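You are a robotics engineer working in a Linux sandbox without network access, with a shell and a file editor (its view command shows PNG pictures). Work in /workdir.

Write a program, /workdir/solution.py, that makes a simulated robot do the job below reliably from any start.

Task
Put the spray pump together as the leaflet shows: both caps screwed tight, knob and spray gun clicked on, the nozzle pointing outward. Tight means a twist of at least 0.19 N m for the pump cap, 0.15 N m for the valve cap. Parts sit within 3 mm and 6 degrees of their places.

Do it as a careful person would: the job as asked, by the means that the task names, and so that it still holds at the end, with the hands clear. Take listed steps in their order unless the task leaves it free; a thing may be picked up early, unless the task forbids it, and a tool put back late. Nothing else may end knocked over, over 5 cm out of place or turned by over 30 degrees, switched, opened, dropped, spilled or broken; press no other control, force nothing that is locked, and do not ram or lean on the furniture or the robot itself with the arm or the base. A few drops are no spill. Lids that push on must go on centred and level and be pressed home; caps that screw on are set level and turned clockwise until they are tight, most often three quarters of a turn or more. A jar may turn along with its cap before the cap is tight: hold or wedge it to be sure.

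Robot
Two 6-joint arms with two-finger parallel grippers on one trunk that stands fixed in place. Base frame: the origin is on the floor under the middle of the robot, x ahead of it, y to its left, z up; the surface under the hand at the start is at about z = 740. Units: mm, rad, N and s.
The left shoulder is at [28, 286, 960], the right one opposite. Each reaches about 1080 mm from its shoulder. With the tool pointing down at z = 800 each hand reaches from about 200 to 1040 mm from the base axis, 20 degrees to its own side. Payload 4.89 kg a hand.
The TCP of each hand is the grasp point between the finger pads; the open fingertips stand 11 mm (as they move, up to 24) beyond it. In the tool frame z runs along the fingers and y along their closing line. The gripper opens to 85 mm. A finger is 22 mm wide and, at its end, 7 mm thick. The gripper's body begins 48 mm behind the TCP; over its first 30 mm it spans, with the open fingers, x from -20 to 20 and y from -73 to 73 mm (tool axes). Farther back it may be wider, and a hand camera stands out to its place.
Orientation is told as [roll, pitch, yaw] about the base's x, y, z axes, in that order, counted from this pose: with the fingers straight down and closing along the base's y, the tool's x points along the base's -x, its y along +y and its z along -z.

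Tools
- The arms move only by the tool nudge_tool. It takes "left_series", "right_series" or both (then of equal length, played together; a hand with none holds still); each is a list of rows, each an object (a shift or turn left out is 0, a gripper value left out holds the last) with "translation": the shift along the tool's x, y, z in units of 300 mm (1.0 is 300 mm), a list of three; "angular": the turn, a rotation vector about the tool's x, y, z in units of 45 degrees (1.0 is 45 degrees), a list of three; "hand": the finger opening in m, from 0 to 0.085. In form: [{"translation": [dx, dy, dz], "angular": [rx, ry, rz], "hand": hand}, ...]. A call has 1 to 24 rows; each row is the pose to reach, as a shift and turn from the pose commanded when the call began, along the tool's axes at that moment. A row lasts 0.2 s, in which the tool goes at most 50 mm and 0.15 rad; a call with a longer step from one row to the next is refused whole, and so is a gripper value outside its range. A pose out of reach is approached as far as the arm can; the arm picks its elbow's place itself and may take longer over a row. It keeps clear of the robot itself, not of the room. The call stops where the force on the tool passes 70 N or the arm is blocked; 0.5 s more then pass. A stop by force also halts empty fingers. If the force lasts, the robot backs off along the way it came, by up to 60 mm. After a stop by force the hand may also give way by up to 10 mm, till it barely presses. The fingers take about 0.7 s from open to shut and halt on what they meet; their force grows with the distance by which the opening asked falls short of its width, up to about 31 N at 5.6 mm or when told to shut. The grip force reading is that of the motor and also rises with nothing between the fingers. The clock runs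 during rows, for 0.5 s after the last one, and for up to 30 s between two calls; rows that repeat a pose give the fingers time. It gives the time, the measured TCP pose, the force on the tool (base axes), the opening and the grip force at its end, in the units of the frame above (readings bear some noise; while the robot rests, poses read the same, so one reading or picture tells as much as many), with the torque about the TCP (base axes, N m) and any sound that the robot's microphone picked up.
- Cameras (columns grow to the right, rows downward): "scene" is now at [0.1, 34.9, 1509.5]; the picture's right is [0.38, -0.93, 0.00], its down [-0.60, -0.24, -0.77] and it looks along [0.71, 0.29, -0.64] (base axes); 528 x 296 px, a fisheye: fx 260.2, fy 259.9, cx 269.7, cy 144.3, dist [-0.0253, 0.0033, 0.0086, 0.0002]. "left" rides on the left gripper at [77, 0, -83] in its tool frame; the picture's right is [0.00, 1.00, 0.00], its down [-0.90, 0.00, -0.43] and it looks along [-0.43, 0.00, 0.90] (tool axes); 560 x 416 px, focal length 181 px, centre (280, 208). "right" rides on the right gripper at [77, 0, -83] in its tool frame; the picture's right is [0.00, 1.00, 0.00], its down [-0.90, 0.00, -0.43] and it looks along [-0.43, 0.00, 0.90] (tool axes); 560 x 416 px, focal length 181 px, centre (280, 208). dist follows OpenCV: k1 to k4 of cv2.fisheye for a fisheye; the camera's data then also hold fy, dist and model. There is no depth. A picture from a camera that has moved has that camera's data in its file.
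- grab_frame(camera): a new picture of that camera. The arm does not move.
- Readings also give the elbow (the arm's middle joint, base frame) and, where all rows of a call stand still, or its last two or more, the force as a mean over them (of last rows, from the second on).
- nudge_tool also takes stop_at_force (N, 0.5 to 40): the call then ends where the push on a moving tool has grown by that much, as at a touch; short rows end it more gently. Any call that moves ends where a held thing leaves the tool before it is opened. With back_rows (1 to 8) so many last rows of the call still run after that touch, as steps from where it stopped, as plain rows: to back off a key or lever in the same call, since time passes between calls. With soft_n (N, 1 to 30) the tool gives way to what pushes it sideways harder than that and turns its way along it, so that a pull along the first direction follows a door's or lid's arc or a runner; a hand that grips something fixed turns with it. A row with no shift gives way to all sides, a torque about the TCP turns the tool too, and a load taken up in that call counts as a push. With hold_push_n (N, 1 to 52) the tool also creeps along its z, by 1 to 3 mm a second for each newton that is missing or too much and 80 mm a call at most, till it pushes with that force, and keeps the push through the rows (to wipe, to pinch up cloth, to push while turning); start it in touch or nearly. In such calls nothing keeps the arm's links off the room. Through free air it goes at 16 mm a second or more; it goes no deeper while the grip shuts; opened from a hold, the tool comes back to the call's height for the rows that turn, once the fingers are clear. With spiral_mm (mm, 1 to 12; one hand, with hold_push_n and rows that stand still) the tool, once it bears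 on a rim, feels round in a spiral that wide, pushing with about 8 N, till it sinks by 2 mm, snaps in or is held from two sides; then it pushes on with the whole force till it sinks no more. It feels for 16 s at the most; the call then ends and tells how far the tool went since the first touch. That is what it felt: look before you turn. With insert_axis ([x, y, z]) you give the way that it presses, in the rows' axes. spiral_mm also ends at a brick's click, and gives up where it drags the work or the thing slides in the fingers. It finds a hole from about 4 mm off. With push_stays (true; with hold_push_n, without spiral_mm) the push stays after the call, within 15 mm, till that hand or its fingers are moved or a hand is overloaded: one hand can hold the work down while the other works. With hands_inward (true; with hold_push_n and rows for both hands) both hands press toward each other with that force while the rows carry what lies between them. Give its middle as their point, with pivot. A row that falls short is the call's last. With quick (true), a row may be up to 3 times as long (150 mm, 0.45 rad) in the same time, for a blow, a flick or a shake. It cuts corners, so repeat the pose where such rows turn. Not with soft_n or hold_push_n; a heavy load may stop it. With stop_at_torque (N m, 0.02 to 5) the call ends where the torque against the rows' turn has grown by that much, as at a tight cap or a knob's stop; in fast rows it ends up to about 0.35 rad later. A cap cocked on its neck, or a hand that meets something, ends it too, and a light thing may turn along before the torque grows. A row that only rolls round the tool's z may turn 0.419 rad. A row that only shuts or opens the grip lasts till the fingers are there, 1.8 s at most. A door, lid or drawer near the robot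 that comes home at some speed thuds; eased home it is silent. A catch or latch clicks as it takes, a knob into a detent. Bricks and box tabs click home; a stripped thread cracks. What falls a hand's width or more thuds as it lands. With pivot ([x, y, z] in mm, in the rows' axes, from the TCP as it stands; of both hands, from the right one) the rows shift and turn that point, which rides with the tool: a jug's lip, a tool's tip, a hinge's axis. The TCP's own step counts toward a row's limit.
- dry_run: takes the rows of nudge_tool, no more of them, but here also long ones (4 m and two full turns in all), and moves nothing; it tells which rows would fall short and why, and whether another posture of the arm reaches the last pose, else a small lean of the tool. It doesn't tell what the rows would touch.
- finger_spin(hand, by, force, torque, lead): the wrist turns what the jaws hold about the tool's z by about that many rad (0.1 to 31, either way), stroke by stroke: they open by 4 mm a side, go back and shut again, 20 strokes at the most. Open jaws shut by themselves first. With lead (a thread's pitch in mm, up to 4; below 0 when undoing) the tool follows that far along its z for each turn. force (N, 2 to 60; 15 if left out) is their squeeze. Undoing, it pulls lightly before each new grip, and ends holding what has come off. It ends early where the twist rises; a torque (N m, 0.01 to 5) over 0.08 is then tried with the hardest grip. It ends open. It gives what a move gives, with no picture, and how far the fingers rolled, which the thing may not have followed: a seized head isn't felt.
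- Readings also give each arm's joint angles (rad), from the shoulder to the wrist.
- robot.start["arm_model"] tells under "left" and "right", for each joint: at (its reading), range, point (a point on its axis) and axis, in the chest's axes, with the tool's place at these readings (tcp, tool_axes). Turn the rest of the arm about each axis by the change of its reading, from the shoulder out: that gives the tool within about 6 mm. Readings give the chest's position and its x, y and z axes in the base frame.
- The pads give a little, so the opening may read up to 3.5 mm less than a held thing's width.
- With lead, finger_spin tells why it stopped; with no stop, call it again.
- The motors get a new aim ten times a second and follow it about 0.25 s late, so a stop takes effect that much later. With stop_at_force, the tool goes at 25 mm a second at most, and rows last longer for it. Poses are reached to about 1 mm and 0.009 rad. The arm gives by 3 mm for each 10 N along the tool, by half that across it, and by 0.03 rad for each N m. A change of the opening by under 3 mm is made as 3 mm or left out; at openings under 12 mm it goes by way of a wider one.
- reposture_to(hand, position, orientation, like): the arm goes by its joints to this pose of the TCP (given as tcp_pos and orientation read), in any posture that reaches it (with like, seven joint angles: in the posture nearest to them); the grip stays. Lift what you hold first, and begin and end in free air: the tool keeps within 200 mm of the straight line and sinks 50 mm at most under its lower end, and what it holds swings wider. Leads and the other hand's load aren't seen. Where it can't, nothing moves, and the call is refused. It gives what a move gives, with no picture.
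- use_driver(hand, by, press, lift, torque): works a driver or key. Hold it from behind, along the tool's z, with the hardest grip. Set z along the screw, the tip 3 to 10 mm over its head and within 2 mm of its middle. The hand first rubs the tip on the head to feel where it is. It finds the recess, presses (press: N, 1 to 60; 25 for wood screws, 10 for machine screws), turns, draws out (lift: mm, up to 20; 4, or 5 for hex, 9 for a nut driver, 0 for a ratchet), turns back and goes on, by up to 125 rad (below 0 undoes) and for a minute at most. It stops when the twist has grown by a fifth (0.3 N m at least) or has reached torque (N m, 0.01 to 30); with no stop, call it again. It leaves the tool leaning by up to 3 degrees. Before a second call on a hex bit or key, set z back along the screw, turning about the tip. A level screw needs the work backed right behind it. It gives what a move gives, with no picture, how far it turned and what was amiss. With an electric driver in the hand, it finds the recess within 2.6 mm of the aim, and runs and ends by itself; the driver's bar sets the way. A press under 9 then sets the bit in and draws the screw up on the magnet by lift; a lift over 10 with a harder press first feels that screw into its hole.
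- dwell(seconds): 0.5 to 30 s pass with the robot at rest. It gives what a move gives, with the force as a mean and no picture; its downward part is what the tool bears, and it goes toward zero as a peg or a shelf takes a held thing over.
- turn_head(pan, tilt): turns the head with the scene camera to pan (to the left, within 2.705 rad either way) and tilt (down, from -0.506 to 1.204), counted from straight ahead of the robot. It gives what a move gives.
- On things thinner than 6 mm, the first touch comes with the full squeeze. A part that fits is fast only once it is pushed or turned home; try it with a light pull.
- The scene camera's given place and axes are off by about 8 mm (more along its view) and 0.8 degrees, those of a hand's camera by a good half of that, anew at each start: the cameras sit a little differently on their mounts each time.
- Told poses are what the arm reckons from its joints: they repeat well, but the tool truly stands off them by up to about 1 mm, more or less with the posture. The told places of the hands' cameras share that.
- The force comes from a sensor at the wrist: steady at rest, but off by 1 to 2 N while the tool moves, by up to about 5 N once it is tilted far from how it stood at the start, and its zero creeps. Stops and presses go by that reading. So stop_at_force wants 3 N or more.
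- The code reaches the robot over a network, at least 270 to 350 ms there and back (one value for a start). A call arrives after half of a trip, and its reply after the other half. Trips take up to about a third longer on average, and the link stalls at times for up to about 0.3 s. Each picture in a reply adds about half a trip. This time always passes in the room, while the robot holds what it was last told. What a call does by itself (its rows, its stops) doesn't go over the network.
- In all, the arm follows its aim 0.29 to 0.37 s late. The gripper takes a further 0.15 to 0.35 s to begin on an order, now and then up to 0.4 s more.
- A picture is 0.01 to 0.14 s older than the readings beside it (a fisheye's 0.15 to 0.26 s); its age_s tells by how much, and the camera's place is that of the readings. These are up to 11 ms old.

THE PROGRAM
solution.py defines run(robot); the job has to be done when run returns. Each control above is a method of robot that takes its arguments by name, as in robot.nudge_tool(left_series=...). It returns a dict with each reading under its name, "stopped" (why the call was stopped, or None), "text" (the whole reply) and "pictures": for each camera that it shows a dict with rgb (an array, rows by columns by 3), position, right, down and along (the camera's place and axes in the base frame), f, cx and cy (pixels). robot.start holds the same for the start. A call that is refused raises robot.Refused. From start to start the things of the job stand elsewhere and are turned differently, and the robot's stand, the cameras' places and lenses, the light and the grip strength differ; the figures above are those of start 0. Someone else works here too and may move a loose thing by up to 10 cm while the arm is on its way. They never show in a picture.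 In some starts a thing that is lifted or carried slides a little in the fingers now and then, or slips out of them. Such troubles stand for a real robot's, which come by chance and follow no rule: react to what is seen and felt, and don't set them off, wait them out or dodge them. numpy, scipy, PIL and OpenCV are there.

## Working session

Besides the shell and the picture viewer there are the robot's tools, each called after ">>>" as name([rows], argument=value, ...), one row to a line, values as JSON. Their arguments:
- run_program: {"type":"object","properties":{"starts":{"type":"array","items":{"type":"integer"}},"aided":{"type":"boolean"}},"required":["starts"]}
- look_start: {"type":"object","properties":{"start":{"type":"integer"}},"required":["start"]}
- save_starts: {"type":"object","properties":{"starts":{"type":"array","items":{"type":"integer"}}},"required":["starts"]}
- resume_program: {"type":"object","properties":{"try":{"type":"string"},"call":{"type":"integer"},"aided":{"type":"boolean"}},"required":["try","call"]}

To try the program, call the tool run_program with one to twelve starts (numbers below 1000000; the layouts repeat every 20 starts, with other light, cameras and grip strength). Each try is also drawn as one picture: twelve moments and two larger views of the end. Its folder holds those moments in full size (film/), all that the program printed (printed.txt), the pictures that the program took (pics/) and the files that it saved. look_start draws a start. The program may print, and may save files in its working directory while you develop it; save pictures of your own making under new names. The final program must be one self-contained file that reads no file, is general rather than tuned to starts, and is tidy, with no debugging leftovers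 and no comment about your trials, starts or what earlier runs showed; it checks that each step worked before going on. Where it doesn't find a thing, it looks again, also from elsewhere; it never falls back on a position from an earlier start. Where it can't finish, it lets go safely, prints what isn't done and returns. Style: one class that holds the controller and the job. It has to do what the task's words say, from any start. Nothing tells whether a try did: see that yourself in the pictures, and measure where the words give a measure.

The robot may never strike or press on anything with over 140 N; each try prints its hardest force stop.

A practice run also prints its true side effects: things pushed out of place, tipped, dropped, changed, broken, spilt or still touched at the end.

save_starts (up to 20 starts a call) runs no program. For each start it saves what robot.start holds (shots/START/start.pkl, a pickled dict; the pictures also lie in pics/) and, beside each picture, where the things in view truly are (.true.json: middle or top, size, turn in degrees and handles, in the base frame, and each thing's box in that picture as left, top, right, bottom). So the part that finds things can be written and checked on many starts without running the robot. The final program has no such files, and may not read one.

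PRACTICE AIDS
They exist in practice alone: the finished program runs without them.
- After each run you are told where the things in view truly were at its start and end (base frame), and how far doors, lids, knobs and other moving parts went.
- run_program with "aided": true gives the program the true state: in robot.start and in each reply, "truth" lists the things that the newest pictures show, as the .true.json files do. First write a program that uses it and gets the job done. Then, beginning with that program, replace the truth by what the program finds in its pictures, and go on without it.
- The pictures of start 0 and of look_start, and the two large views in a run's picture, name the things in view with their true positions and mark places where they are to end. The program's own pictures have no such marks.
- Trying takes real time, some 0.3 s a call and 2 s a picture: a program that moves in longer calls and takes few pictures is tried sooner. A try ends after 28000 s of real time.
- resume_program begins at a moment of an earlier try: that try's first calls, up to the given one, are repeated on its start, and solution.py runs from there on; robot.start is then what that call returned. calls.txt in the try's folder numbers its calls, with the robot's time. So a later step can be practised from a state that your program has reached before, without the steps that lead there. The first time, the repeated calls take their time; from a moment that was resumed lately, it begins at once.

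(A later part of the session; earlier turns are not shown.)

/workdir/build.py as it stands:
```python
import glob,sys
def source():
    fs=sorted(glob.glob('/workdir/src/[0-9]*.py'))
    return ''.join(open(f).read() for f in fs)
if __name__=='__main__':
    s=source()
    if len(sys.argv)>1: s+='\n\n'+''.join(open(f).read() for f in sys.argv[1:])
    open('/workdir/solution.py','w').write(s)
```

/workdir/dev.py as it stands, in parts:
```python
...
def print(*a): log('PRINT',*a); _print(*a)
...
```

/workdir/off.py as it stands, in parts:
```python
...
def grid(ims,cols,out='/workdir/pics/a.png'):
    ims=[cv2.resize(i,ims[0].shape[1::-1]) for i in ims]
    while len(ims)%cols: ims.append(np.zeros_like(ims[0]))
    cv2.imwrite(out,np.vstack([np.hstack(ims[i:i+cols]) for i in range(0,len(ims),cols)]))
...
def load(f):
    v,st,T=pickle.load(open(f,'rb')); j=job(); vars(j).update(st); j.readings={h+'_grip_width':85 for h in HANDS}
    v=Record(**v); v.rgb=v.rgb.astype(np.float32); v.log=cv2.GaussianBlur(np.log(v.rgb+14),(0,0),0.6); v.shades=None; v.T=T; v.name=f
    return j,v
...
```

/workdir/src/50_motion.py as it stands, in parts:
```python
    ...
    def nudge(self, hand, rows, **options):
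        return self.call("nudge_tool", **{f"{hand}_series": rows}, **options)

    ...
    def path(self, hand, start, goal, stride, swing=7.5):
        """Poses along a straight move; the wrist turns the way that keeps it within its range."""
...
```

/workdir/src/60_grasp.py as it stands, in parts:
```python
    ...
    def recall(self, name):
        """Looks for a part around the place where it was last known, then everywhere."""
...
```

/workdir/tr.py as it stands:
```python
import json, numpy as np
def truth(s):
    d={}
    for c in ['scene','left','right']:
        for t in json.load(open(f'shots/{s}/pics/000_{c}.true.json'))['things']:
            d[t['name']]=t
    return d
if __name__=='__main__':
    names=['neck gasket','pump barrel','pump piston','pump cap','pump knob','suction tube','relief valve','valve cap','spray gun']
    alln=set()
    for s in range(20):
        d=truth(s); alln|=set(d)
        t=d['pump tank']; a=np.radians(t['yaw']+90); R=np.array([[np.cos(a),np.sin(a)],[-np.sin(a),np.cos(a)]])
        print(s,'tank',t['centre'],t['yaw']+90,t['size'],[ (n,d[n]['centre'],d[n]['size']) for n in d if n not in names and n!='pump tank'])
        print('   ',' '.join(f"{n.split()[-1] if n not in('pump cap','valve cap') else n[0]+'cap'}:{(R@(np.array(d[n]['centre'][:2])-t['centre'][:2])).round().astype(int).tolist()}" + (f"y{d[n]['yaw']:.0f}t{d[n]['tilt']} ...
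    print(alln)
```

>>> run_program(starts=[0,3,4,7,8,9,10,11,12,13,18,19], aided=true)

```text
start 0: the program ran to its end; ended at 1298 s after 539 calls; force stops 0; side effects: none; picture: runs/012_start0/film.png
truly, at the start (base frame, mm): neck gasket middle [530.0, 279.0, 758.0], turned 153.0 degrees; pump barrel middle [628.0, 155.0, 806.0], turned 177.0 degrees; pump piston middle [745.0, 310.0, 819.0], turned -90.0 degrees; suction tube middle [745.0, -180.0, 820.0], turned -90.0 degrees; relief valve middle [721.0, -226.0, 767.0], turned -7.0 degrees; pump cap middle [792.0, 94.0, 772.0], turned 125.0 degrees; pump knob middle [580.0, -336.0, 769.0], turned 14.0 degrees; spray gun middle [568.0, -183.0, 764.0], turned 166.0 degrees; valve cap middle [561.0, -62.0, 766.0], turned 6.0 degrees; pump tank middle [685.0, 20.0, 820.0], turned -90.0 degrees; spray pump board middle [665.0, 20.0, 776.0], turned -90.0 degrees
truly, at the end (base frame, mm): pump piston middle [684.0, 19.0, 867.0], turned -112.0 degrees; suction tube middle [681.0, -46.0, 834.0], turned -32.0 degrees; pump cap middle [685.0, 19.0, 888.0], turned 176.0 degrees; pump knob middle [684.0, 19.0, 938.0], turned 39.0 degrees; spray gun middle [568.0, -184.0, 764.0], turned 166.0 degrees; valve cap middle [688.0, 85.0, 884.0], turned -7.0 degrees
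truly, parts that move: teal card box right side turns from 90 (shut) to 0 (open) degrees: 0 at the start, 0 to 0 on the way, 0 at the end
suction tube: it does not sit in its place
suction tube: it does not sit in its place
suction tube: it does not sit in its place
suction tube: it does not sit in its place
suction tube: it does not sit in its place
suction tube: it does not sit in its place
suction tube: it does not sit in its place
suction tube: it does not sit in its place
Not done: suction tube, spray gun

start 3: the program ran to its end; ended at 860 s after 363 calls; force stops 0; side effects: none; picture: runs/012_start3/film.png
truly, at the start (base frame, mm): neck gasket middle [512.0, 217.0, 758.0], turned -98.0 degrees; pump barrel middle [729.0, 274.0, 806.0], turned -158.0 degrees; pump piston middle [695.0, 410.0, 819.0], turned -90.0 degrees; suction tube middle [695.0, -80.0, 820.0], turned -90.0 degrees; relief valve middle [592.0, -249.0, 767.0], turned -75.0 degrees; pump cap middle [527.0, 449.0, 772.0], turned 16.0 degrees; pump knob middle [592.0, -116.0, 769.0], turned -88.0 degrees; spray gun middle [680.0, -218.0, 764.0], turned 12.0 degrees; valve cap middle [647.0, -21.0, 766.0], turned -179.0 degrees; pump tank middle [635.0, 120.0, 820.0], turned -90.0 degrees; spray pump board middle [615.0, 120.0, 776.0], turned -90.0 degrees
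truly, at the end (base frame, mm): pump piston middle [635.0, 119.0, 867.0], turned -121.0 degrees; pump cap middle [635.0, 120.0, 888.0], turned -35.0 degrees; pump knob middle [635.0, 119.0, 938.0], turned -68.0 degrees; spray gun middle [632.0, 36.0, 899.0], turned -91.0 degrees; valve cap middle [638.0, 186.0, 884.0], turned 101.0 degrees
suction tube: it does not sit in its place
The spray pump is put together.

start 4: the program ran to its end; ended at 1176 s after 472 calls; force stops 0; side effects: none; picture: runs/012_start4/film.png
truly, at the start (base frame, mm): neck gasket middle [546.0, 415.0, 758.0], turned -10.0 degrees; pump barrel middle [351.0, 347.0, 806.0], turned 99.0 degrees; pump piston middle [545.0, 360.0, 819.0], turned -90.0 degrees; suction tube middle [545.0, -130.0, 820.0], turned -90.0 degrees; relief valve middle [377.0, -160.0, 767.0], turned 122.0 degrees; pump cap middle [382.0, 437.0, 772.0], turned -10.0 degrees; pump knob middle [384.0, -218.0, 769.0], turned 95.0 degrees; spray gun middle [447.0, -269.0, 764.0], turned -105.0 degrees; valve cap middle [617.0, -241.0, 766.0], turned -73.0 degrees; spray pump leaflet middle [798.0, 142.0, 873.0], turned -95.0 degrees; pump tank middle [485.0, 70.0, 820.0], turned -90.0 degrees
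truly, at the end (base frame, mm): pump piston middle [485.0, 70.0, 867.0], turned -163.0 degrees; suction tube middle [452.0, -55.0, 760.0], turned -115.0 degrees; pump cap middle [485.0, 70.0, 888.0], turned -71.0 degrees; pump knob middle [485.0, 70.0, 938.0], turned 113.0 degrees; spray gun middle [482.0, -15.0, 899.0], turned -91.0 degrees; valve cap middle [488.0, 136.0, 884.0], turned -56.0 degrees
relief valve: it does not sit in its place
gasket: it slipped out of the fingers
piston: it does not go in
suction tube: it slipped out of the fingers
suction tube: it does not sit in its place
suction tube: there is no room to grasp it
suction tube: there is no room to grasp it
spray gun: it slipped out of the fingers
The spray pump is put together.

start 7: the program ran to its end; ended at 882 s after 363 calls; force stops 0; side effects: none; picture: runs/012_start7/film.png
truly, at the start (base frame, mm): neck gasket middle [735.0, 110.0, 758.0], turned 16.0 degrees; pump barrel middle [595.0, 508.0, 806.0], turned -5.0 degrees; pump piston middle [695.0, 410.0, 819.0], turned -90.0 degrees; suction tube middle [695.0, -80.0, 820.0], turned -90.0 degrees; relief valve middle [592.0, -125.0, 767.0], turned 166.0 degrees; pump cap middle [483.0, 473.0, 772.0], turned 102.0 degrees; pump knob middle [592.0, -177.0, 769.0], turned 150.0 degrees; spray gun middle [766.0, -156.0, 764.0], turned -63.0 degrees; valve cap middle [680.0, -39.0, 766.0], turned 2.0 degrees; pump tank middle [635.0, 120.0, 820.0], turned -90.0 degrees; spray pump leaflet middle [932.0, 235.0, 873.0], turned -79.0 degrees; spray pump board middle [615.0, 120.0, 776.0], turned -90.0 degrees
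truly, at the end (base frame, mm): pump piston middle [635.0, 119.0, 867.0], turned -119.0 degrees; suction tube middle [695.0, -80.0, 820.0], turned -90.0 degrees; pump cap middle [635.0, 119.0, 888.0], turned 42.0 degrees; pump knob middle [683.0, -51.0, 769.0], turned -91.0 degrees; spray gun middle [766.0, -156.0, 764.0], turned -63.0 degrees; valve cap middle [638.0, 185.0, 884.0], turned -49.0 degrees
knob: it slipped out of the fingers
knob: there is no room to grasp it
knob: there is no room to grasp it
knob: there is no room to grasp it
knob: there is no room to grasp it
knob: there is no room to grasp it
knob: there is no room to grasp it
knob: the right hand did not get where it was sent
Not done: knob, suction tube, spray gun

start 8: the program ran to its end; ended at 900 s after 385 calls; force stops 0; side effects: none; picture: runs/012_start8/film.png
truly, at the start (base frame, mm): neck gasket middle [612.0, 296.0, 758.0], turned -16.0 degrees; pump barrel middle [766.0, 63.0, 806.0], turned -43.0 degrees; pump piston middle [695.0, 310.0, 819.0], turned -90.0 degrees; suction tube middle [695.0, -180.0, 820.0], turned -90.0 degrees; relief valve middle [721.0, -274.0, 767.0], turned 111.0 degrees; pump cap middle [639.0, 202.0, 772.0], turned -132.0 degrees; pump knob middle [529.0, -254.0, 769.0], turned 142.0 degrees; spray gun middle [628.0, -247.0, 764.0], turned 12.0 degrees; valve cap middle [519.0, -164.0, 766.0], turned 66.0 degrees; pump tank middle [635.0, 20.0, 820.0], turned -90.0 degrees; spray pump board middle [615.0, 20.0, 776.0], turned -90.0 degrees
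truly, at the end (base frame, mm): pump piston middle [635.0, 18.0, 867.0], turned -110.0 degrees; pump cap middle [635.0, 19.0, 888.0], turned 169.0 degrees; pump knob middle [635.0, 18.0, 938.0], turned 176.0 degrees; spray gun middle [635.0, -65.0, 899.0], turned -88.0 degrees; valve cap middle [636.0, 85.0, 884.0], turned 70.0 degrees
knob: it slipped out of the fingers
The spray pump is put together.

start 9: the program ran to its end; ended at 897 s after 382 calls; force stops 0; side effects: none; picture: runs/012_start9/film.png
truly, at the start (base frame, mm): neck gasket middle [760.0, 76.0, 758.0], turned -136.0 degrees; pump barrel middle [472.0, 22.0, 806.0], turned 131.0 degrees; pump piston middle [695.0, 260.0, 819.0], turned -90.0 degrees; suction tube middle [695.0, -230.0, 820.0], turned -90.0 degrees; relief valve middle [733.0, -369.0, 767.0], turned 154.0 degrees; pump cap middle [589.0, 327.0, 772.0], turned -147.0 degrees; pump knob middle [615.0, -267.0, 769.0], turned 76.0 degrees; spray gun middle [631.0, -365.0, 764.0], turned -121.0 degrees; valve cap middle [480.0, -346.0, 766.0], turned -59.0 degrees; pump tank middle [635.0, -30.0, 820.0], turned -90.0 degrees; spray pump board middle [615.0, -30.0, 776.0], turned -90.0 degrees
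truly, at the end (base frame, mm): pump piston middle [636.0, -29.0, 867.0], turned -122.0 degrees; pump cap middle [635.0, -29.0, 888.0], turned -179.0 degrees; pump knob middle [636.0, -29.0, 938.0], turned 104.0 degrees; spray gun middle [632.0, -114.0, 899.0], turned -92.0 degrees; valve cap middle [638.0, 36.0, 884.0], turned -19.0 degrees
gasket: it does not sit in its place
The spray pump is put together.

start 10: the program ran to its end; ended at 848 s after 363 calls; force stops 0; side effects: none; picture: runs/012_start10/film.png
truly, at the start (base frame, mm): neck gasket middle [365.0, 81.0, 758.0], turned -109.0 degrees; pump barrel middle [605.0, 99.0, 806.0], turned -42.0 degrees; pump piston middle [545.0, 360.0, 819.0], turned -90.0 degrees; suction tube middle [545.0, -130.0, 820.0], turned -90.0 degrees; relief valve middle [469.0, -293.0, 767.0], turned 22.0 degrees; pump cap middle [351.0, 201.0, 772.0], turned -91.0 degrees; pump knob middle [425.0, -204.0, 769.0], turned 78.0 degrees; spray gun middle [557.0, -265.0, 764.0], turned 95.0 degrees; valve cap middle [600.0, -34.0, 766.0], turned 8.0 degrees; pump tank middle [485.0, 70.0, 820.0], turned -90.0 degrees; spray pump leaflet middle [797.0, -7.0, 873.0], turned -88.0 degrees; spray pump board middle [465.0, 70.0, 776.0], turned -90.0 degrees
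truly, at the end (base frame, mm): pump piston middle [483.0, 69.0, 867.0], turned -131.0 degrees; pump cap middle [484.0, 69.0, 888.0], turned -111.0 degrees; pump knob middle [483.0, 69.0, 938.0], turned 98.0 degrees; spray gun middle [483.0, -15.0, 899.0], turned -90.0 degrees; valve cap middle [484.0, 135.0, 884.0], turned 19.0 degrees
The spray pump is put together.

start 11: the program ran to its end; ended at 1224 s after 516 calls; force stops 0; side effects: none; picture: runs/012_start11/film.png
truly, at the start (base frame, mm): neck gasket middle [432.0, 136.0, 758.0], turned 115.0 degrees; pump barrel middle [630.0, 457.0, 806.0], turned -165.0 degrees; pump piston middle [645.0, 360.0, 819.0], turned -90.0 degrees; suction tube middle [645.0, -130.0, 820.0], turned -90.0 degrees; relief valve middle [556.0, -244.0, 767.0], turned 88.0 degrees; pump cap middle [451.0, 310.0, 772.0], turned -86.0 degrees; pump knob middle [587.0, -169.0, 769.0], turned -141.0 degrees; spray gun middle [663.0, -179.0, 764.0], turned 16.0 degrees; valve cap middle [488.0, -27.0, 766.0], turned 134.0 degrees; pump tank middle [585.0, 70.0, 820.0], turned -90.0 degrees; spray pump board middle [565.0, 70.0, 776.0], turned -90.0 degrees; spray pump leaflet middle [900.0, 95.0, 873.0], turned -106.0 degrees
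truly, at the end (base frame, mm): pump piston middle [584.0, 71.0, 867.0], turned -111.0 degrees; suction tube middle [582.0, 4.0, 834.0], turned -63.0 degrees; pump cap middle [585.0, 70.0, 888.0], turned -131.0 degrees; pump knob middle [584.0, 71.0, 938.0], turned -91.0 degrees; spray gun middle [663.0, -179.0, 764.0], turned 16.0 degrees; valve cap middle [588.0, 136.0, 884.0], turned 94.0 degrees
relief valve: it does not sit in its place
gasket: it does not sit in its place
gasket: it does not sit in its place
gasket: it does not sit in its place
gasket: it does not sit in its place
gasket: it does not sit in its place
suction tube: it does not sit in its place
suction tube: it does not sit in its place
suction tube: it does not sit in its place
suction tube: it does not sit in its place
suction tube: it does not sit in its place
suction tube: it does not sit in its place
suction tube: it does not sit in its place
suction tube: it does not sit in its place
Not done: suction tube, spray gun

start 12: the program ran to its end; ended at 979 s after 405 calls; force stops 0; side effects: none; picture: runs/012_start12/film.png
truly, at the start (base frame, mm): neck gasket middle [369.0, 2.0, 758.0], turned 62.0 degrees; pump barrel middle [495.0, 286.0, 806.0], turned -38.0 degrees; pump piston middle [595.0, 260.0, 819.0], turned -90.0 degrees; suction tube middle [595.0, -230.0, 820.0], turned -90.0 degrees; relief valve middle [438.0, -210.0, 767.0], turned -109.0 degrees; pump cap middle [346.0, 141.0, 770.0], turned 57.0 degrees; pump knob middle [465.0, -385.0, 769.0], turned -177.0 degrees; spray gun middle [571.0, -351.0, 764.0], turned -134.0 degrees; valve cap middle [387.0, -112.0, 766.0], turned -3.0 degrees; pump tank middle [535.0, -30.0, 820.0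], turned -90.0 degrees; spray pump board middle [515.0, -30.0, 776.0], turned -90.0 degrees; spray pump leaflet middle [837.0, -75.0, 873.0], turned -92.0 degrees
truly, at the end (base frame, mm): pump piston middle [535.0, -30.0, 867.0], turned -122.0 degrees; pump cap middle [535.0, -30.0, 888.0], turned 22.0 degrees; pump knob middle [535.0, -30.0, 938.0], turned -138.0 degrees; spray gun middle [532.0, -114.0, 899.0], turned -92.0 degrees; valve cap middle [538.0, 36.0, 884.0], turned 3.0 degrees
truly, parts that move: teal card box right front ear turns from 90 (shut) to 0 (open) degrees: -0 at the start, -0 to -0 on the way, -0 at the end; teal card box right side turns from 90 (shut) to 0 (open) degrees: 0 at the start, 0 to 0 on the way, 0 at the end; teal card box right back ear turns from 90 (shut) to 0 (open) degrees: 0 at the start, 0 to 0 on the way, 0 at the end; teal card box right lid wing turns from 90 (shut) to 0 (open) degrees: 0 at the start, 0 to 0 on the way, 0 at the end
The spray pump is put together.

start 13: the program ran to its end; ended at 860 s after 389 calls; force stops 0; side effects: none; picture: runs/012_start13/film.png
truly, at the start (base frame, mm): neck gasket middle [654.0, 231.0, 758.0], turned -3.0 degrees; pump barrel middle [363.0, 271.0, 806.0], turned 103.0 degrees; pump piston middle [595.0, 360.0, 819.0], turned -90.0 degrees; suction tube middle [595.0, -130.0, 820.0], turned -90.0 degrees; relief valve middle [644.0, -208.0, 767.0], turned -156.0 degrees; pump cap middle [391.0, 150.0, 772.0], turned 138.0 degrees; pump knob middle [493.0, -242.0, 769.0], turned 132.0 degrees; spray gun middle [499.0, -159.0, 764.0], turned -131.0 degrees; valve cap middle [446.0, -67.0, 766.0], turned -3.0 degrees; pump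 tank middle [535.0, 70.0, 820.0], turned -90.0 degrees; spray pump board middle [515.0, 70.0, 776.0], turned -90.0 degrees; spray pump leaflet middle [828.0, -35.0, 873.0], turned -81.0 degrees
truly, at the end (base frame, mm): pump piston middle [535.0, 71.0, 867.0], turned -136.0 degrees; pump cap middle [535.0, 71.0, 888.0], turned 115.0 degrees; pump knob middle [535.0, 71.0, 938.0], turned 170.0 degrees; spray gun middle [532.0, -13.0, 899.0], turned -93.0 degrees; valve cap middle [538.0, 137.0, 884.0], turned -4.0 degrees
relief valve: it does not sit in its place
The spray pump is put together.

start 18: the program ran to its end; ended at 438 s after 184 calls; force stops 0; side effects: none; picture: runs/012_start18/film.png
truly, at the start (base frame, mm): neck gasket middle [527.0, -22.0, 758.0], turned -2.0 degrees; pump barrel middle [742.0, 96.0, 806.0], turned 164.0 degrees; pump piston middle [695.0, 260.0, 819.0], turned -90.0 degrees; suction tube middle [695.0, -230.0, 820.0], turned -90.0 degrees; relief valve middle [532.0, -361.0, 767.0], turned 121.0 degrees; pump cap middle [575.0, 209.0, 772.0], turned -80.0 degrees; pump knob middle [638.0, -220.0, 769.0], turned -113.0 degrees; spray gun middle [755.0, -295.0, 763.0], turned 1.0 degrees; valve cap middle [716.0, -123.0, 766.0], turned 13.0 degrees; pump tank middle [635.0, -30.0, 820.0], turned -90.0 degrees; spray pump board middle [615.0, -30.0, 776.0], turned -90.0 degrees
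truly, at the end (base frame, mm): neck gasket middle [527.0, -22.0, 758.0], turned -2.0 degrees; pump barrel middle [742.0, 96.0, 806.0], turned 164.0 degrees; pump piston middle [695.0, 260.0, 819.0], turned -90.0 degrees; suction tube middle [695.0, -230.0, 820.0], turned -90.0 degrees; relief valve middle [634.0, 36.0, 879.0], turned 161.0 degrees; pump cap middle [575.0, 209.0, 772.0], turned -80.0 degrees; pump knob middle [638.0, -220.0, 769.0], turned -113.0 degrees; spray gun middle [755.0, -295.0, 763.0], turned 1.0 degrees; valve cap middle [817.0, 67.0, 754.0], turned -88.0 degrees
valve cap: it slipped out of the fingers
valve cap: there is no room to grasp it
valve cap: there is no room to grasp it
valve cap: there is no room to grasp it
valve cap: there is no room to grasp it
valve cap: there is no room to grasp it
valve cap: it was not found
valve cap: there is no room to grasp it
Not done: valve cap, gasket, barrel, piston, pump cap, knob, suction tube, spray gun

start 19: the program ran to its end; ended at 1352 s after 527 calls; force stops 0; side effects: none; picture: runs/012_start19/film.png
truly, at the start (base frame, mm): neck gasket middle [469.0, 49.0, 758.0], turned 90.0 degrees; pump barrel middle [715.0, 268.0, 806.0], turned -116.0 degrees; pump piston middle [645.0, 210.0, 819.0], turned -90.0 degrees; suction tube middle [645.0, -280.0, 820.0], turned -90.0 degrees; relief valve middle [689.0, -337.0, 767.0], turned 19.0 degrees; pump cap middle [595.0, 65.0, 772.0], turned 18.0 degrees; pump knob middle [481.0, -450.0, 769.0], turned 173.0 degrees; spray gun middle [491.0, -318.0, 764.0], turned 83.0 degrees; valve cap middle [412.0, -33.0, 766.0], turned -143.0 degrees; pump tank middle [585.0, -80.0, 820.0], turned -90.0 degrees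; spray pump board middle [565.0, -80.0, 776.0], turned -90.0 degrees
truly, at the end (base frame, mm): pump piston middle [585.0, -79.0, 867.0], turned -121.0 degrees; pump cap middle [585.0, -79.0, 888.0], turned 77.0 degrees; pump knob middle [585.0, -79.0, 938.0], turned -139.0 degrees; spray gun middle [583.0, -163.0, 899.0], turned -92.0 degrees; valve cap middle [587.0, -13.0, 884.0], turned -159.0 degrees
relief valve: it does not go in
relief valve: it does not go in
relief valve: it does not sit in its place
suction tube: it slipped out of the fingers
suction tube: it does not sit in its place
suction tube: it does not sit in its place
suction tube: it does not sit in its place
suction tube: it does not sit in its place
suction tube: it does not sit in its place
The spray pump is put together.
```

```bash
cd /workdir; grep -H -E "TWIST" runs/012_*/log.txt | sed 's/runs.012_//; s/.log.txt//' | cut -c1-190 | head -8; echo; grep -H -E "SLID|left the tool" runs/012_*/log.txt | sed 's/runs.012_//; s/.log.txt//; s/(right hand).*//; s/(left hand).*//' | cut -c1-175
```

```text
start0:[127 327s]  TWIST valve cap ['-0.1:0.180', '-0.9:0.170', '-1.1:0.160', '-1.9:0.230']
start0:[274 680s]  TWIST pump cap ['-0.2:0.160', '-0.9:0.130', '-1.4:0.150', '-2.1:0.160', '-2.7:0.120', '-3.2:0.160', '-3.6:0.200', '-3.9:0.430']
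start10:[143 349s]  TWIST valve cap ['-0.5:0.020', '-1.1:0.170', '-1.4:0.230']
start10:[270 653s]  TWIST pump cap ['-0.5:0.140', '-1.0:0.130', '-1.6:0.130', '-2.1:0.120', '-2.8:0.140', '-3.8:0.110', '-3.8:0.230']
start11:[145 392s]  TWIST valve cap ['-0.3:0.070', '-1.0:0.070', '-1.4:0.030', '-2.0:0.120', '-2.7:0.120', '-3.1:0.140', '-3.8:0.140', '-4.6:0.160', '-4.9:0.160', '-5.6:0.160']
start11:[331 834s]  TWIST pump cap ['-0.2:0.160', '-0.7:0.160', '-1.1:0.160', '-1.8:0.150', '-2.3:0.350']
start12:[149 369s]  TWIST valve cap ['-0.6:0.040', '-0.9:0.080', '-1.3:0.160', '-2.0:0.230']
start12:[289 712s]  TWIST pump cap ['-0.6:0.040', '-0.9:0.020', '-1.3:0.180', '-1.8:0.140', '-2.5:0.260']

start0:[65 153s]  held relief valve SLID  [ 0.8 -0.7  0.5] w 12.4 d [-0.2 -0.2 -1.4] 0.3 err [-0.2  0.5  1.5] tilt 0.2/1
start0:[88 193s]  held valve cap SLID  [0.3 0.1 0.5] w 28.1 d [-1.2  0.   1.5] 2.8 err [ 1.8  1.  -2. ] tilt 2.9/0
start0:[148 362s]  held gasket SLID  [-0.1 -0.5  0. ] w 9.6 d [-1.3  0.6  0.5] 5.3 err [ 1.3 -0.9  0.5] tilt 5.7/1
start0:[228 530s]  held pump cap SLID  [-0.5  0.5  0.2] w 56.4 d [-1.7 -0.2  1.9] 2.1 err [ 2.4 -1.  -1.9] tilt 2.1/0
start0:[365 873s]  held suction tube SLID TRUESLIDE [ 1.9  0.9 -2.1] w 12.8 d [ 7.9 -0.1  1.2] 5.1 err [ 0.9  0.4 -4.5] tilt 5.6/3
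start0:[409 983s]  held suction tube SLID TRUESLIDE [ 1.5  0.8 -1.4] w 12.4 d [7.1 1.1 2.7] 5.0 err [ 1.   0.5 -5.1] tilt 5.2/2
start10:[104 216s]  held valve cap SLID  [-0.5  0.9  0.7] w 27.5 d [ 0.3  0.1 -0.1] 2.8 err [0.8 0.6 1.4] tilt 3.0/0
start10:[160 379s]  held gasket SLID  [-0.1  0.5  0.4] w 9.2 d [-4.1  0.   0.6] 12.6 err [ 1.7 -0.9 -0. ] tilt 12.5/4
start10:[229 520s]  held pump cap SLID  [-0.  -0.3 -0.4] w 56.4 d [-2.4 -0.2  2.7] 2.2 err [ 1.9 -0.7 -2. ] tilt 2.3/0
start11:[98 222s]  held valve cap SLID  [-0.3 -0.4 -0. ] w 27.7 d [-1.3 -0.1  2. ] 2.7 err [ 1.1  0.9 -1.6] tilt 2.5/0
start11:[165 427s]  held gasket SLID  [ 0.3 -1.  -0.1] w 9.5 d [-1.8 -0.   1.9] 5.1 err [ 1.6 -0.5 -2. ] tilt 5.4/1
start11:[276 638s]  held pump cap SLID  [0.3 0.3 0.8] w 56.8 d [-0.3  0.3 -1.3] 2.5 err [-0.3  0.2  1.9] tilt 2.6/0
start11:[287 676s]  held pump cap SLID  [0.2 0.4 0. ] w 56.8 d [0.  0.  0.8] 2.2 err [ 0.4 -0.4  0.2] tilt 2.0/0
start11:[289 678s]  held pump cap SLID  [-0.2 -0.  -0.4] w 56.8 d [-2.  -0.5  4.3] 0.4 err [ 1.8 -1.6 -4.4] tilt 0.6/2
start11:[416 987s]  held suction tube SLID  [0.2 1.1 0.3] w 12.9 d [4.8 0.4 3.1] 2.6 err [-0.7 -0.9 -2.8] tilt 2.7/0
start11:[489 1154s]  held suction tube SLID  [0.4 1.2 0.6] w 12.3 d [10.5  0.2  3. ] 5.6 err [-2.6 -2.2 -2.6] tilt 5.6/0
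start11:[491 1156s]  held suction tube SLID  [-0.3 -0.7 -0.9] w 12.3 d [-12.8   0.5   1.3] 5.5 err [ 1.4  3.  -4.2] tilt 5.5/6
start12:[168 403s]  held gasket SLID  [-0.6  0.2 -0.2] w 9.9 d [-2.2  0.   0.8] 7.5 err [ 1.1 -0.4 -0.3] tilt 7.9/3
start12:[247 571s]  held pump cap SLID  [ 0.2 -0.2  0.4] w 55.9 d [-0.3  0.1  1.9] 2.8 err [ 1.8 -0.2  0.2] tilt 23.6/25
start12:[332 789s]  held suction tube SLID  [-0.2  0.3  1.2] w 12.9 d [7.  0.4 4.3] 4.5 err [-1.7 -1.3 -2.6] tilt 4.3/0
start12:[353 870s]  held suction tube SLID  [-0.5  0.3 -1.4] w 12.4 d [-6.9 -1.3 -0.4] 2.7 err [ 2.8  2.2 -4.9] tilt 3.0/4
start13:[244 526s]  held pump cap SLID  [-0.3 -1.  -0.6] w 56.8 d [-2.   0.5  2.1] 1.1 err [ 2.8  0.1 -2. ] tilt 1.1/0
start13:[373 829s]  held spray gun SLID  [0.6 0.3 0.2] w 30.8 d [ 0.5  0.5 -2.4] 0.2 err [-0.1 -0.3  1.1] tilt 0.2/0 yaw -93.5/-93.0
start18:[96 210s]  held valve cap SLID  [-0.  -0.7  0.3] w 27.5 d [ 0.  -0.1 -0.3] 2.6 err [-0.8 -0.2  1.2] tilt 2.6/0
start18:  !! 97 214.8 stopped in row 13 
start19:[65 150s]  held relief valve SLID  [-0.3 -0.7  0.1] w 12.0 d [ 2.   0.1 -1.5] 4.9 err [-0.4 -0.2  1.9] tilt 4.9/1
start19:[67 152s]  held relief valve SLID  [-0.2 -0.1  0. ] w 12.0 d [ 1.   0.1 -3.6] 5.2 err [-3.1 -1.6  5.3] tilt 5.5/5
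start19:[185 499s]  held valve cap SLID  [ 0.   0.  -0.4] w 27.6 d [-0.1  0.6  0.4] 2.6 err [ 0.5 -0.1 -0.3] tilt 2.6/0
start19:[310 812s]  held pump cap SLID  [1.  0.3 0.5] w 56.8 d [ 2.5  0.7 -0.1] 0.3 err [-0.3  1.1  0.9] tilt 0.2/0
start19:[313 818s]  held pump cap SLID  [-1.4 -0.5  0.1] w 56.4 d [-1.9  0.   1.3] 1.8 err [ 0.1  0.2 -0.4] tilt 2.1/0
start19:  !! 395 1060.2 stopped in row 7 
start19:[512 1320s]  held spray gun SLID  [ 1.2 -0.1 -0.1] w 30.8 d [ 1.5  0.6 -2. ] 0.1 err [-1.  -0.1  0.7] tilt 0.2/0 yaw -92.0/-92.0
start3:[86 202s]  held valve cap SLID  [-0.5 -0.6  0.5] w 28.1 d [-1.3  0.3  3.2] 4.7 err [ 2.   3.1 -2.7] tilt 4.5/1
start3:[208 488s]  held pump cap SLID  [-0.2  0.4 -0.1] w 56.9 d [-0.5 -0.1 -1.1] 2.1 err [-0.4 -0.6  1.4] tilt 2.1/0
start3:[211 493s]  held pump cap SLID  [0.5 0.1 0.4] w 56.9 d [-0.5  0.   3.2] 3.7 err [ 1.  -1.4 -1.5] tilt 3.5/2
start3:[330 787s]  held spray gun SLID  [-0.3  0.8  0.1] w 30.4 d [-2.5  0.4  0.3] 2.4 err [ 0.2 -1.2 -0.3] tilt 91.1/90 yaw 12.5/12.0
start4:[155 369s]  held gasket SLID  [-0.2  0.6 -0.3] w 9.2 d [-1.9  0.  -0.5] 7.4 err [ 1.5  1.2 -0.2] tilt 7.4/4
start4:  !! 157 373.1 stopped in row 3 
start4:[227 520s]  held piston  TRUESLIDE [-1.3 -0.4  3.2] w 11.5 d [0.6 0.2 0.1] 0.2 err [-0.7  1.5  3.4] tilt 0.4/0
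start4:[309 773s]  held pump cap SLID  [ 0.4 -0.5 -0.6] w 56.9 d [-0.9  0.1  0.3] 2.1 err [ 1.7 -0.7 -0.5] tilt 2.2/0
start4:  !! 387 979.6 stopped in row 5 
start4:  !! 428 1068.4 stopped in row 9 
start7:[215 501s]  held pump cap SLID  [ 0.5  1.1 -0. ] w 56.9 d [ 0.2  0.4 -2.9] 2.3 err [-0.4 -0.2  2.6] tilt 2.4/0
start7:[224 536s]  held pump cap SLID  [-0.3  0.  -0.2] w 56.9 d [-0.3 -0.   2. ] 0.1 err [0.2 0.7 0.3] tilt 0.2/0
start7:  !! 288 719.5 stopped in row 6 
start8:[90 196s]  held valve cap SLID TRUESLIDE [ 0.2 -1.3 -2.4] w 27.7 d [-1.3 -0.  -0.2] 2.9 err [ 0.9  2.3 -1.1] tilt 2.9/0
start8:[164 404s]  held gasket SLID  [ 0.5 -0.7  1.4] w 9.2 d [-1.7  0.7  2.9] 2.6 err [ 2.3 -0.3 -1. ] tilt 2.8/1
start8:[229 523s]  held pump cap SLID  [ 0.5  0.8 -0.3] w 56.8 d [-1.4  0.1  1.7] 2.0 err [ 1.   0.4 -1.1] tilt 2.1/0
start8:[233 530s]  held pump cap SLID  [-0.6 -0.  -0.3] w 56.8 d [ 1.2  0.1 -3.3] 0.3 err [-0.6  0.4  1.9] tilt 0.5/2
start8:  !! 288 702.8 stopped in row 8 
start8:[289 703s]  held knob SLID TRUESLIDE [  0.5   1.1 151.7] w 28.4 d [ 0.2  0.2 10.2] 0.1 err [  0.4  -0.5 142.6] tilt 0.3/0
start9:[147 364s]  held gasket SLID  [-0.4  0.   0.5] w 9.2 d [-1.7 -0.4  1.2] 5.0 err [ 1.1 -0.3 -0.7] tilt 5.0/0
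start9:[173 406s]  held gasket SLID  [ 0.7 -0.9  0.3] w 9.2 d [-2.3 -0.8 -2. ] 1.0 err [ 1.9 -0.   0.1] tilt 9.6/14
start9:[251 581s]  held pump cap SLID  [ 0.2 -0.2  0.5] w 56.1 d [-0.7 -0.2 -2.3] 2.3 err [0.5 0.4 2.6] tilt 2.3/0
```

```bash
cd /workdir && grep -H -B2 -E "PRINT.*does not sit" runs/012_*/log.txt | grep inspect\ [a-z] | sed 's/runs.012_//; s/.log.txt//' | cut -c1-170 | awk '{k=$1; sub(/-.*/,"",k); k=k $4 $5; if (c[k]++<2) print}'
```

```text
start0-[329 786s]  inspect suction tube 14 [  3.2 -67.   14.5] err [ 0.4 -0.4  0.5] tilt 0.8/0 [766.0, 902.0] 0.44 0.65
start0-[337 799s]  inspect suction tube 14 [  2.4 -66.8  16.8] err [-1.3  0.6  2.8] tilt 0.5/0 [766.0, 902.0] 0.27 0.98
start11-[75 175s]  inspect relief valve 112 [  0.1  64.4 115.2] err [ 0.4 -1.4  3.4] tilt 1.2/0 [864.0, 894.0] 0.48 0.58
start11-[177 448s]  inspect gasket 128 [  0.2   0.3 131. ] err [-1.  -0.5 -0.8] tilt 2.6/10 [879.0, 901.0] 0.56 0.80
start11-[185 461s]  inspect gasket 128 [  0.3   0.1 130.6] err [-0.8 -0.7 -1.3] tilt 2.8/10 [879.0, 901.0] 0.56 0.80
start11-[385 935s]  inspect suction tube 14 [  2.5 -67.6  14.7] err [0.2 0.2 0.8] tilt 0.7/0 [766.0, 902.0] 0.41 0.81
start11-[393 948s]  inspect suction tube 14 [  5.  -68.2  14.5] err [ 1.2 -0.1  0.6] tilt 1.4/0 [766.0, 902.0] 0.57 0.98
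start13-[91 192s]  inspect relief valve 112 [  0.5  66.8 114.6] err [ 1.6 -0.4  3.1] tilt 0.6/0 [864.0, 894.0] 0.61 0.40
start19-[166 464s]  inspect relief valve 112 [ -0.4  65.5 114.5] err [-0.2 -1.   3. ] tilt 0.4/0 [864.0, 894.0] 0.63 0.31
start19-[404 1074s]  inspect suction tube 14 [  0.3 -66.7  11. ] err [55.3 73.9 71.4] tilt 0.2/87 [744.0, 776.0] 0.52 0.88
start19-[412 1089s]  inspect suction tube 14 [  0.3 -66.7  11. ] err [55.3 74.  71.4] tilt 0.2/87 [744.0, 776.0] 0.55 0.87
start3-[311 753s]  inspect suction tube 14 [ -1.  -66.5  13.7] err [-0.1  0.1  0.2] tilt 0.4/0 [766.0, 902.0] 0.37 0.78
start4-[75 165s]  inspect relief valve 112 [ -1.3  66.4 114.7] err [-1.   1.1  3.1] tilt 1.0/0 [864.0, 894.0] 0.64 0.45
start4-[396 993s]  inspect suction tube 14 [  0.3 -66.9  11.1] err [30.  58.7 71.5] tilt 0.2/87 [743.0, 778.0] 0.54 0.92
start9-[159 385s]  inspect gasket 128 [ -0.5   1.4 131.2] err [ 0.4  0.6 -1.8] tilt 3.8/11 [879.0, 902.0] 0.65 0.86
```

```bash
cd /workdir && python3 - <<'EOF'
from off import *
from tr import truth
for s in range(20):
    T=truth(s); t=T.get('spray pump leaflet'); k=np.array(T['pump tank']['centre'])
    if t: print(s,(np.array(t['centre'])-k)[:2],t['yaw'],t['size'],t.get('tilt'),t.get('foot_top_z'),end=' | ')
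print()
def full(v): 
    im=v.rgb[...,::-1].astype(np.uint8); return cv2.rotate((255*(im/255.)**0.7).astype(np.uint8),cv2.ROTATE_180)
ims=[]
for run,k in (('012_start18',1),('012_start7',1),('012_start4',-1),('012_start19',0)):
    fs=sorted(glob.glob(f'runs/{run}/*recall.pkl')); print(run,[os.path.basename(f)[:4] for f in fs])
    j,v=load(fs[k]); ims.append(full(v))
grid(ims,2)
EOF
```

```text
1 [301.  45.] -91.0 [420.0, 193.0, 265.0] 0 [740.0, 1005.0] | 4 [313.  72.] -95.0 [420.0, 193.0, 265.0] 0 [740.0, 1005.0] | 6 [257.  93.] -91.0 [420.0, 193.0, 265.0] 0 [740.0, 1005.0] | 7 [297. 115.] -79.0 [420.0, 193.0, 265.0] 0 [740.0, 1005.0] | 10 [312. -77.] -88.0 [420.0, 193.0, 265.0] 0 [740.0, 1005.0] | 11 [315.  25.] -106.0 [420.0, 193.0, 265.0] 0 [740.0, 1005.0] | 12 [302. -45.] -92.0 [420.0, 193.0, 265.0] 0 [740.0, 1005.0] | 13 [ 293. -105.] -81.0 [420.0, 193.0, 265.0] 0 [740.0, 1005.0] | 14 [301.  72.] -87.0 [420.0, 193.0, 265.0] 0 [740.0, 1005.0] | 17 [284.  74.] -82.0 [420.0, 193.0, 265.0] 0 [740.0, 1005.0] | 
012_start18 ['0101', '0103', '0105', '0107', '0109', '0111', '0113', '0115', '0117', '0119', '0121', '0123', '0181', '0183']
012_start7 ['0291', '0293', '0295', '0297', '0299', '0301', '0303', '0305', '0307', '0309', '0311', '0313', '0315', '0317']
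012_start4 ['0078', '0080', '0160', '0162', '0390', '0392', '0398', '0400', '0406', '0408', '0410', '0412', '0431', '0433']
012_start19 ['0169', '0171', '0398', '0400', '0406', '0408', '0414', '0416', '0422', '0424', '0430', '0432', '0438', '0440']
```

View /workdir/pics/a.png

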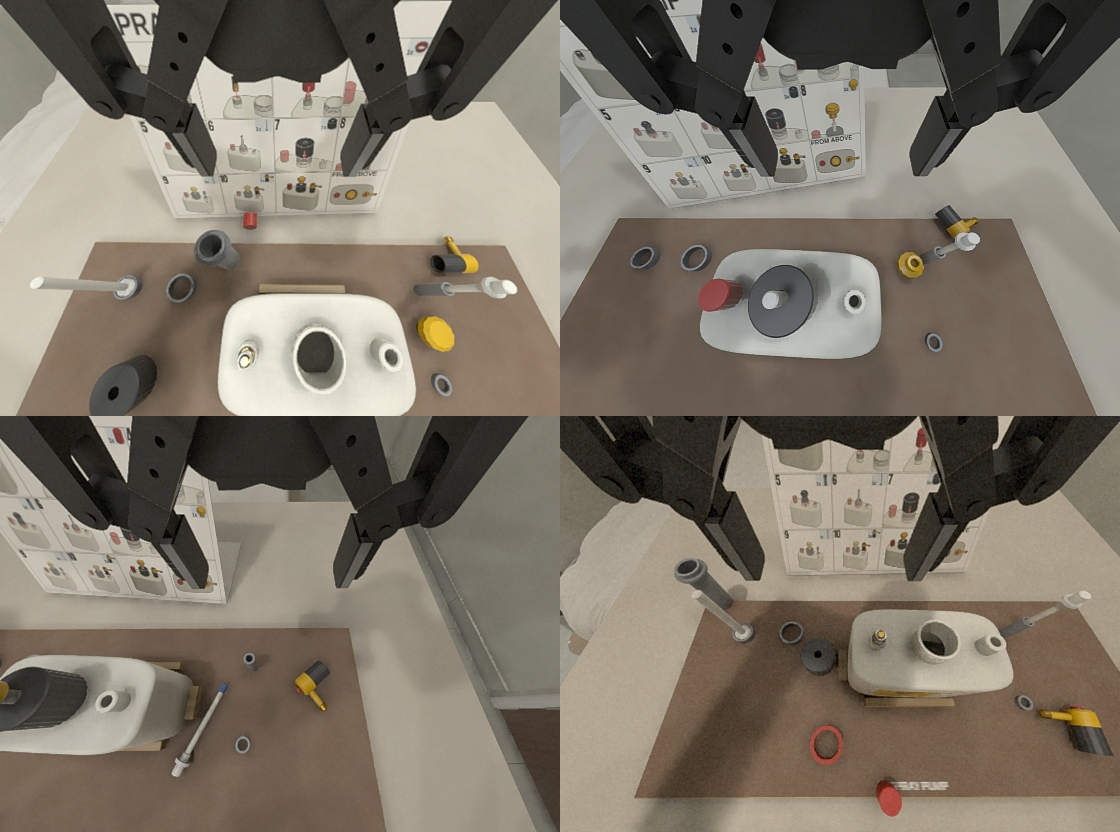

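```bash
cd /workdir && grep -H -E "TWIST" runs/012_*/log.txt | sed 's/runs.012_//; s/.log.txt//; s/\[[0-9]* [0-9]*s\]//' | tr -d "'," | cut -c1-170 | tail -15; grep -E "rolled|twist at|TWIST|height" runs/012_start11/log.txt | cut -c1-120; sed -n '108,146p' runs/012_start11/calls.txt | tr '\n' ';' | sed 's/nudge_tool/n/g'
```

```text
start12:  TWIST pump cap [-0.6:0.040 -0.9:0.020 -1.3:0.180 -1.8:0.140 -2.5:0.260]
start13:  TWIST valve cap [-0.7:0.100 -1.1:0.090 -1.8:0.110 -2.1:0.200 -2.6:0.220]
start13:  TWIST pump cap [-0.5:0.130 -1.0:0.160 -1.5:0.140 -2.4:0.150 -2.9:0.150 -3.2:0.260]
start19:  TWIST valve cap [-0.5:0.010 -0.8:0.100 -1.6:0.080 -1.8:0.170 -2.4:0.290]
start19:  TWIST pump cap [-0.2:0.150 -0.7:0.130 -1.3:0.160 -1.7:0.210 -2.2:0.280]
start3:  TWIST valve cap [-0.5:0.010 -1.3:0.010 -1.6:0.080 -2.0:0.080 -2.7:0.230]
start3:  TWIST pump cap [-0.2:0.150 -0.9:0.150 -1.4:0.130 -1.9:0.140 -2.6:0.140 -3.2:0.210]
start4:  TWIST valve cap [-0.2:0.120 -0.8:0.180 -1.5:0.180 -1.8:0.160 -2.5:0.170 -3.1:0.230]
start4:  TWIST pump cap [-0.5:0.080 -0.9:0.040 -1.7:0.140 -1.9:0.120 -2.5:0.300]
start7:  TWIST valve cap [-0.5:-0.020 -0.9:0.030 -1.4:0.020 -1.7:0.130 -2.5:0.170 -2.9:0.180 -3.7:0.180 -4.3:0.160 -4.5:0.180 -5.2:0.190]
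start7:  TWIST pump cap [-0.3:0.160 -0.9:0.170 -1.8:0.010 -2.2:0.040 -2.6:0.160 -3.3:0.150 -3.9:0.180 -4.4:0.340]
start8:  TWIST valve cap [-0.3:0.050 -0.8:0.040 -1.7:0.010 -1.9:0.120 -2.8:0.130 -3.0:0.130 -3.9:0.140 -4.2:0.150 -5.0:0.150 -5.4:0.150]
start8:  TWIST pump cap [-0.1:0.230]
start9:  TWIST valve cap [-0.3:0.110 -1.1:0.090 -1.5:0.070 -2.1:0.130 -2.8:0.170 -3.2:0.160 -4.1:0.160 -4.4:0.200 -5.3:0.170 -5.6:0.160]
start9:  TWIST pump cap [-0.2:0.150 -1.0:0.140 -1.5:0.130 -2.3:0.120 -2.8:0.170 -3.2:0.400]
[16 32s]  height 888.1
[33 69s]  height 888.2
  !! 120 316.8 fingers rolled: 7.994
  !! 121 345.7 the twist at the wrist rose to the torque asked for
  !! 121 345.7 fingers rolled: 4.712
[126 355s]  height 897.8
[145 392s]  TWIST valve cap ['-0.3:0.070', '-1.0:0.070', '-1.4:0.030', '-2.0:0.120', '-2.7:0.120', '-3.1:0.140', '-3.8:0
  !! 310 764.9 fingers rolled: 7.994
  !! 311 794.0 the twist at the wrist rose to the torque asked for
  !! 311 794.0 fingers rolled: 4.869
[316 805s]  height 908.1
[331 834s]  TWIST pump cap ['-0.2:0.160', '-0.7:0.160', '-1.1:0.160', '-1.8:0.150', '-2.3:0.350']
108 256.3 s n;109 258.2 s n;110 260.3 s n;111 260.6 s grab_frame;112 264.9 s n;113 265.2 s grab_frame;114 267.6 s n;115 269.4 s n;116 271.6 s n;117 273.2 s n;118 275.0 s n;119 276.5 s n;120 316.8 s finger_spin;121 345.7 s finger_spin;122 347.5 s n;123 349.3 s n;124 351.5 s n;125 353.1 s n;126 355.3 s n;127 357.1 s n;128 358.6 s n;129 360.0 s n;130 361.8 s n;131 363.7 s n;132 365.5 s n;133 368.0 s n;134 370.8 s n;135 372.1 s dwell;136 374.1 s n;137 376.1 s n;138 378.1 s n;139 380.1 s n;140 382.1 s n;141 384.1 s n;142 386.1 s n;143 388.1 s n;144 390.1 s n;145 392.1 s n;146 393.7 s n;
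```

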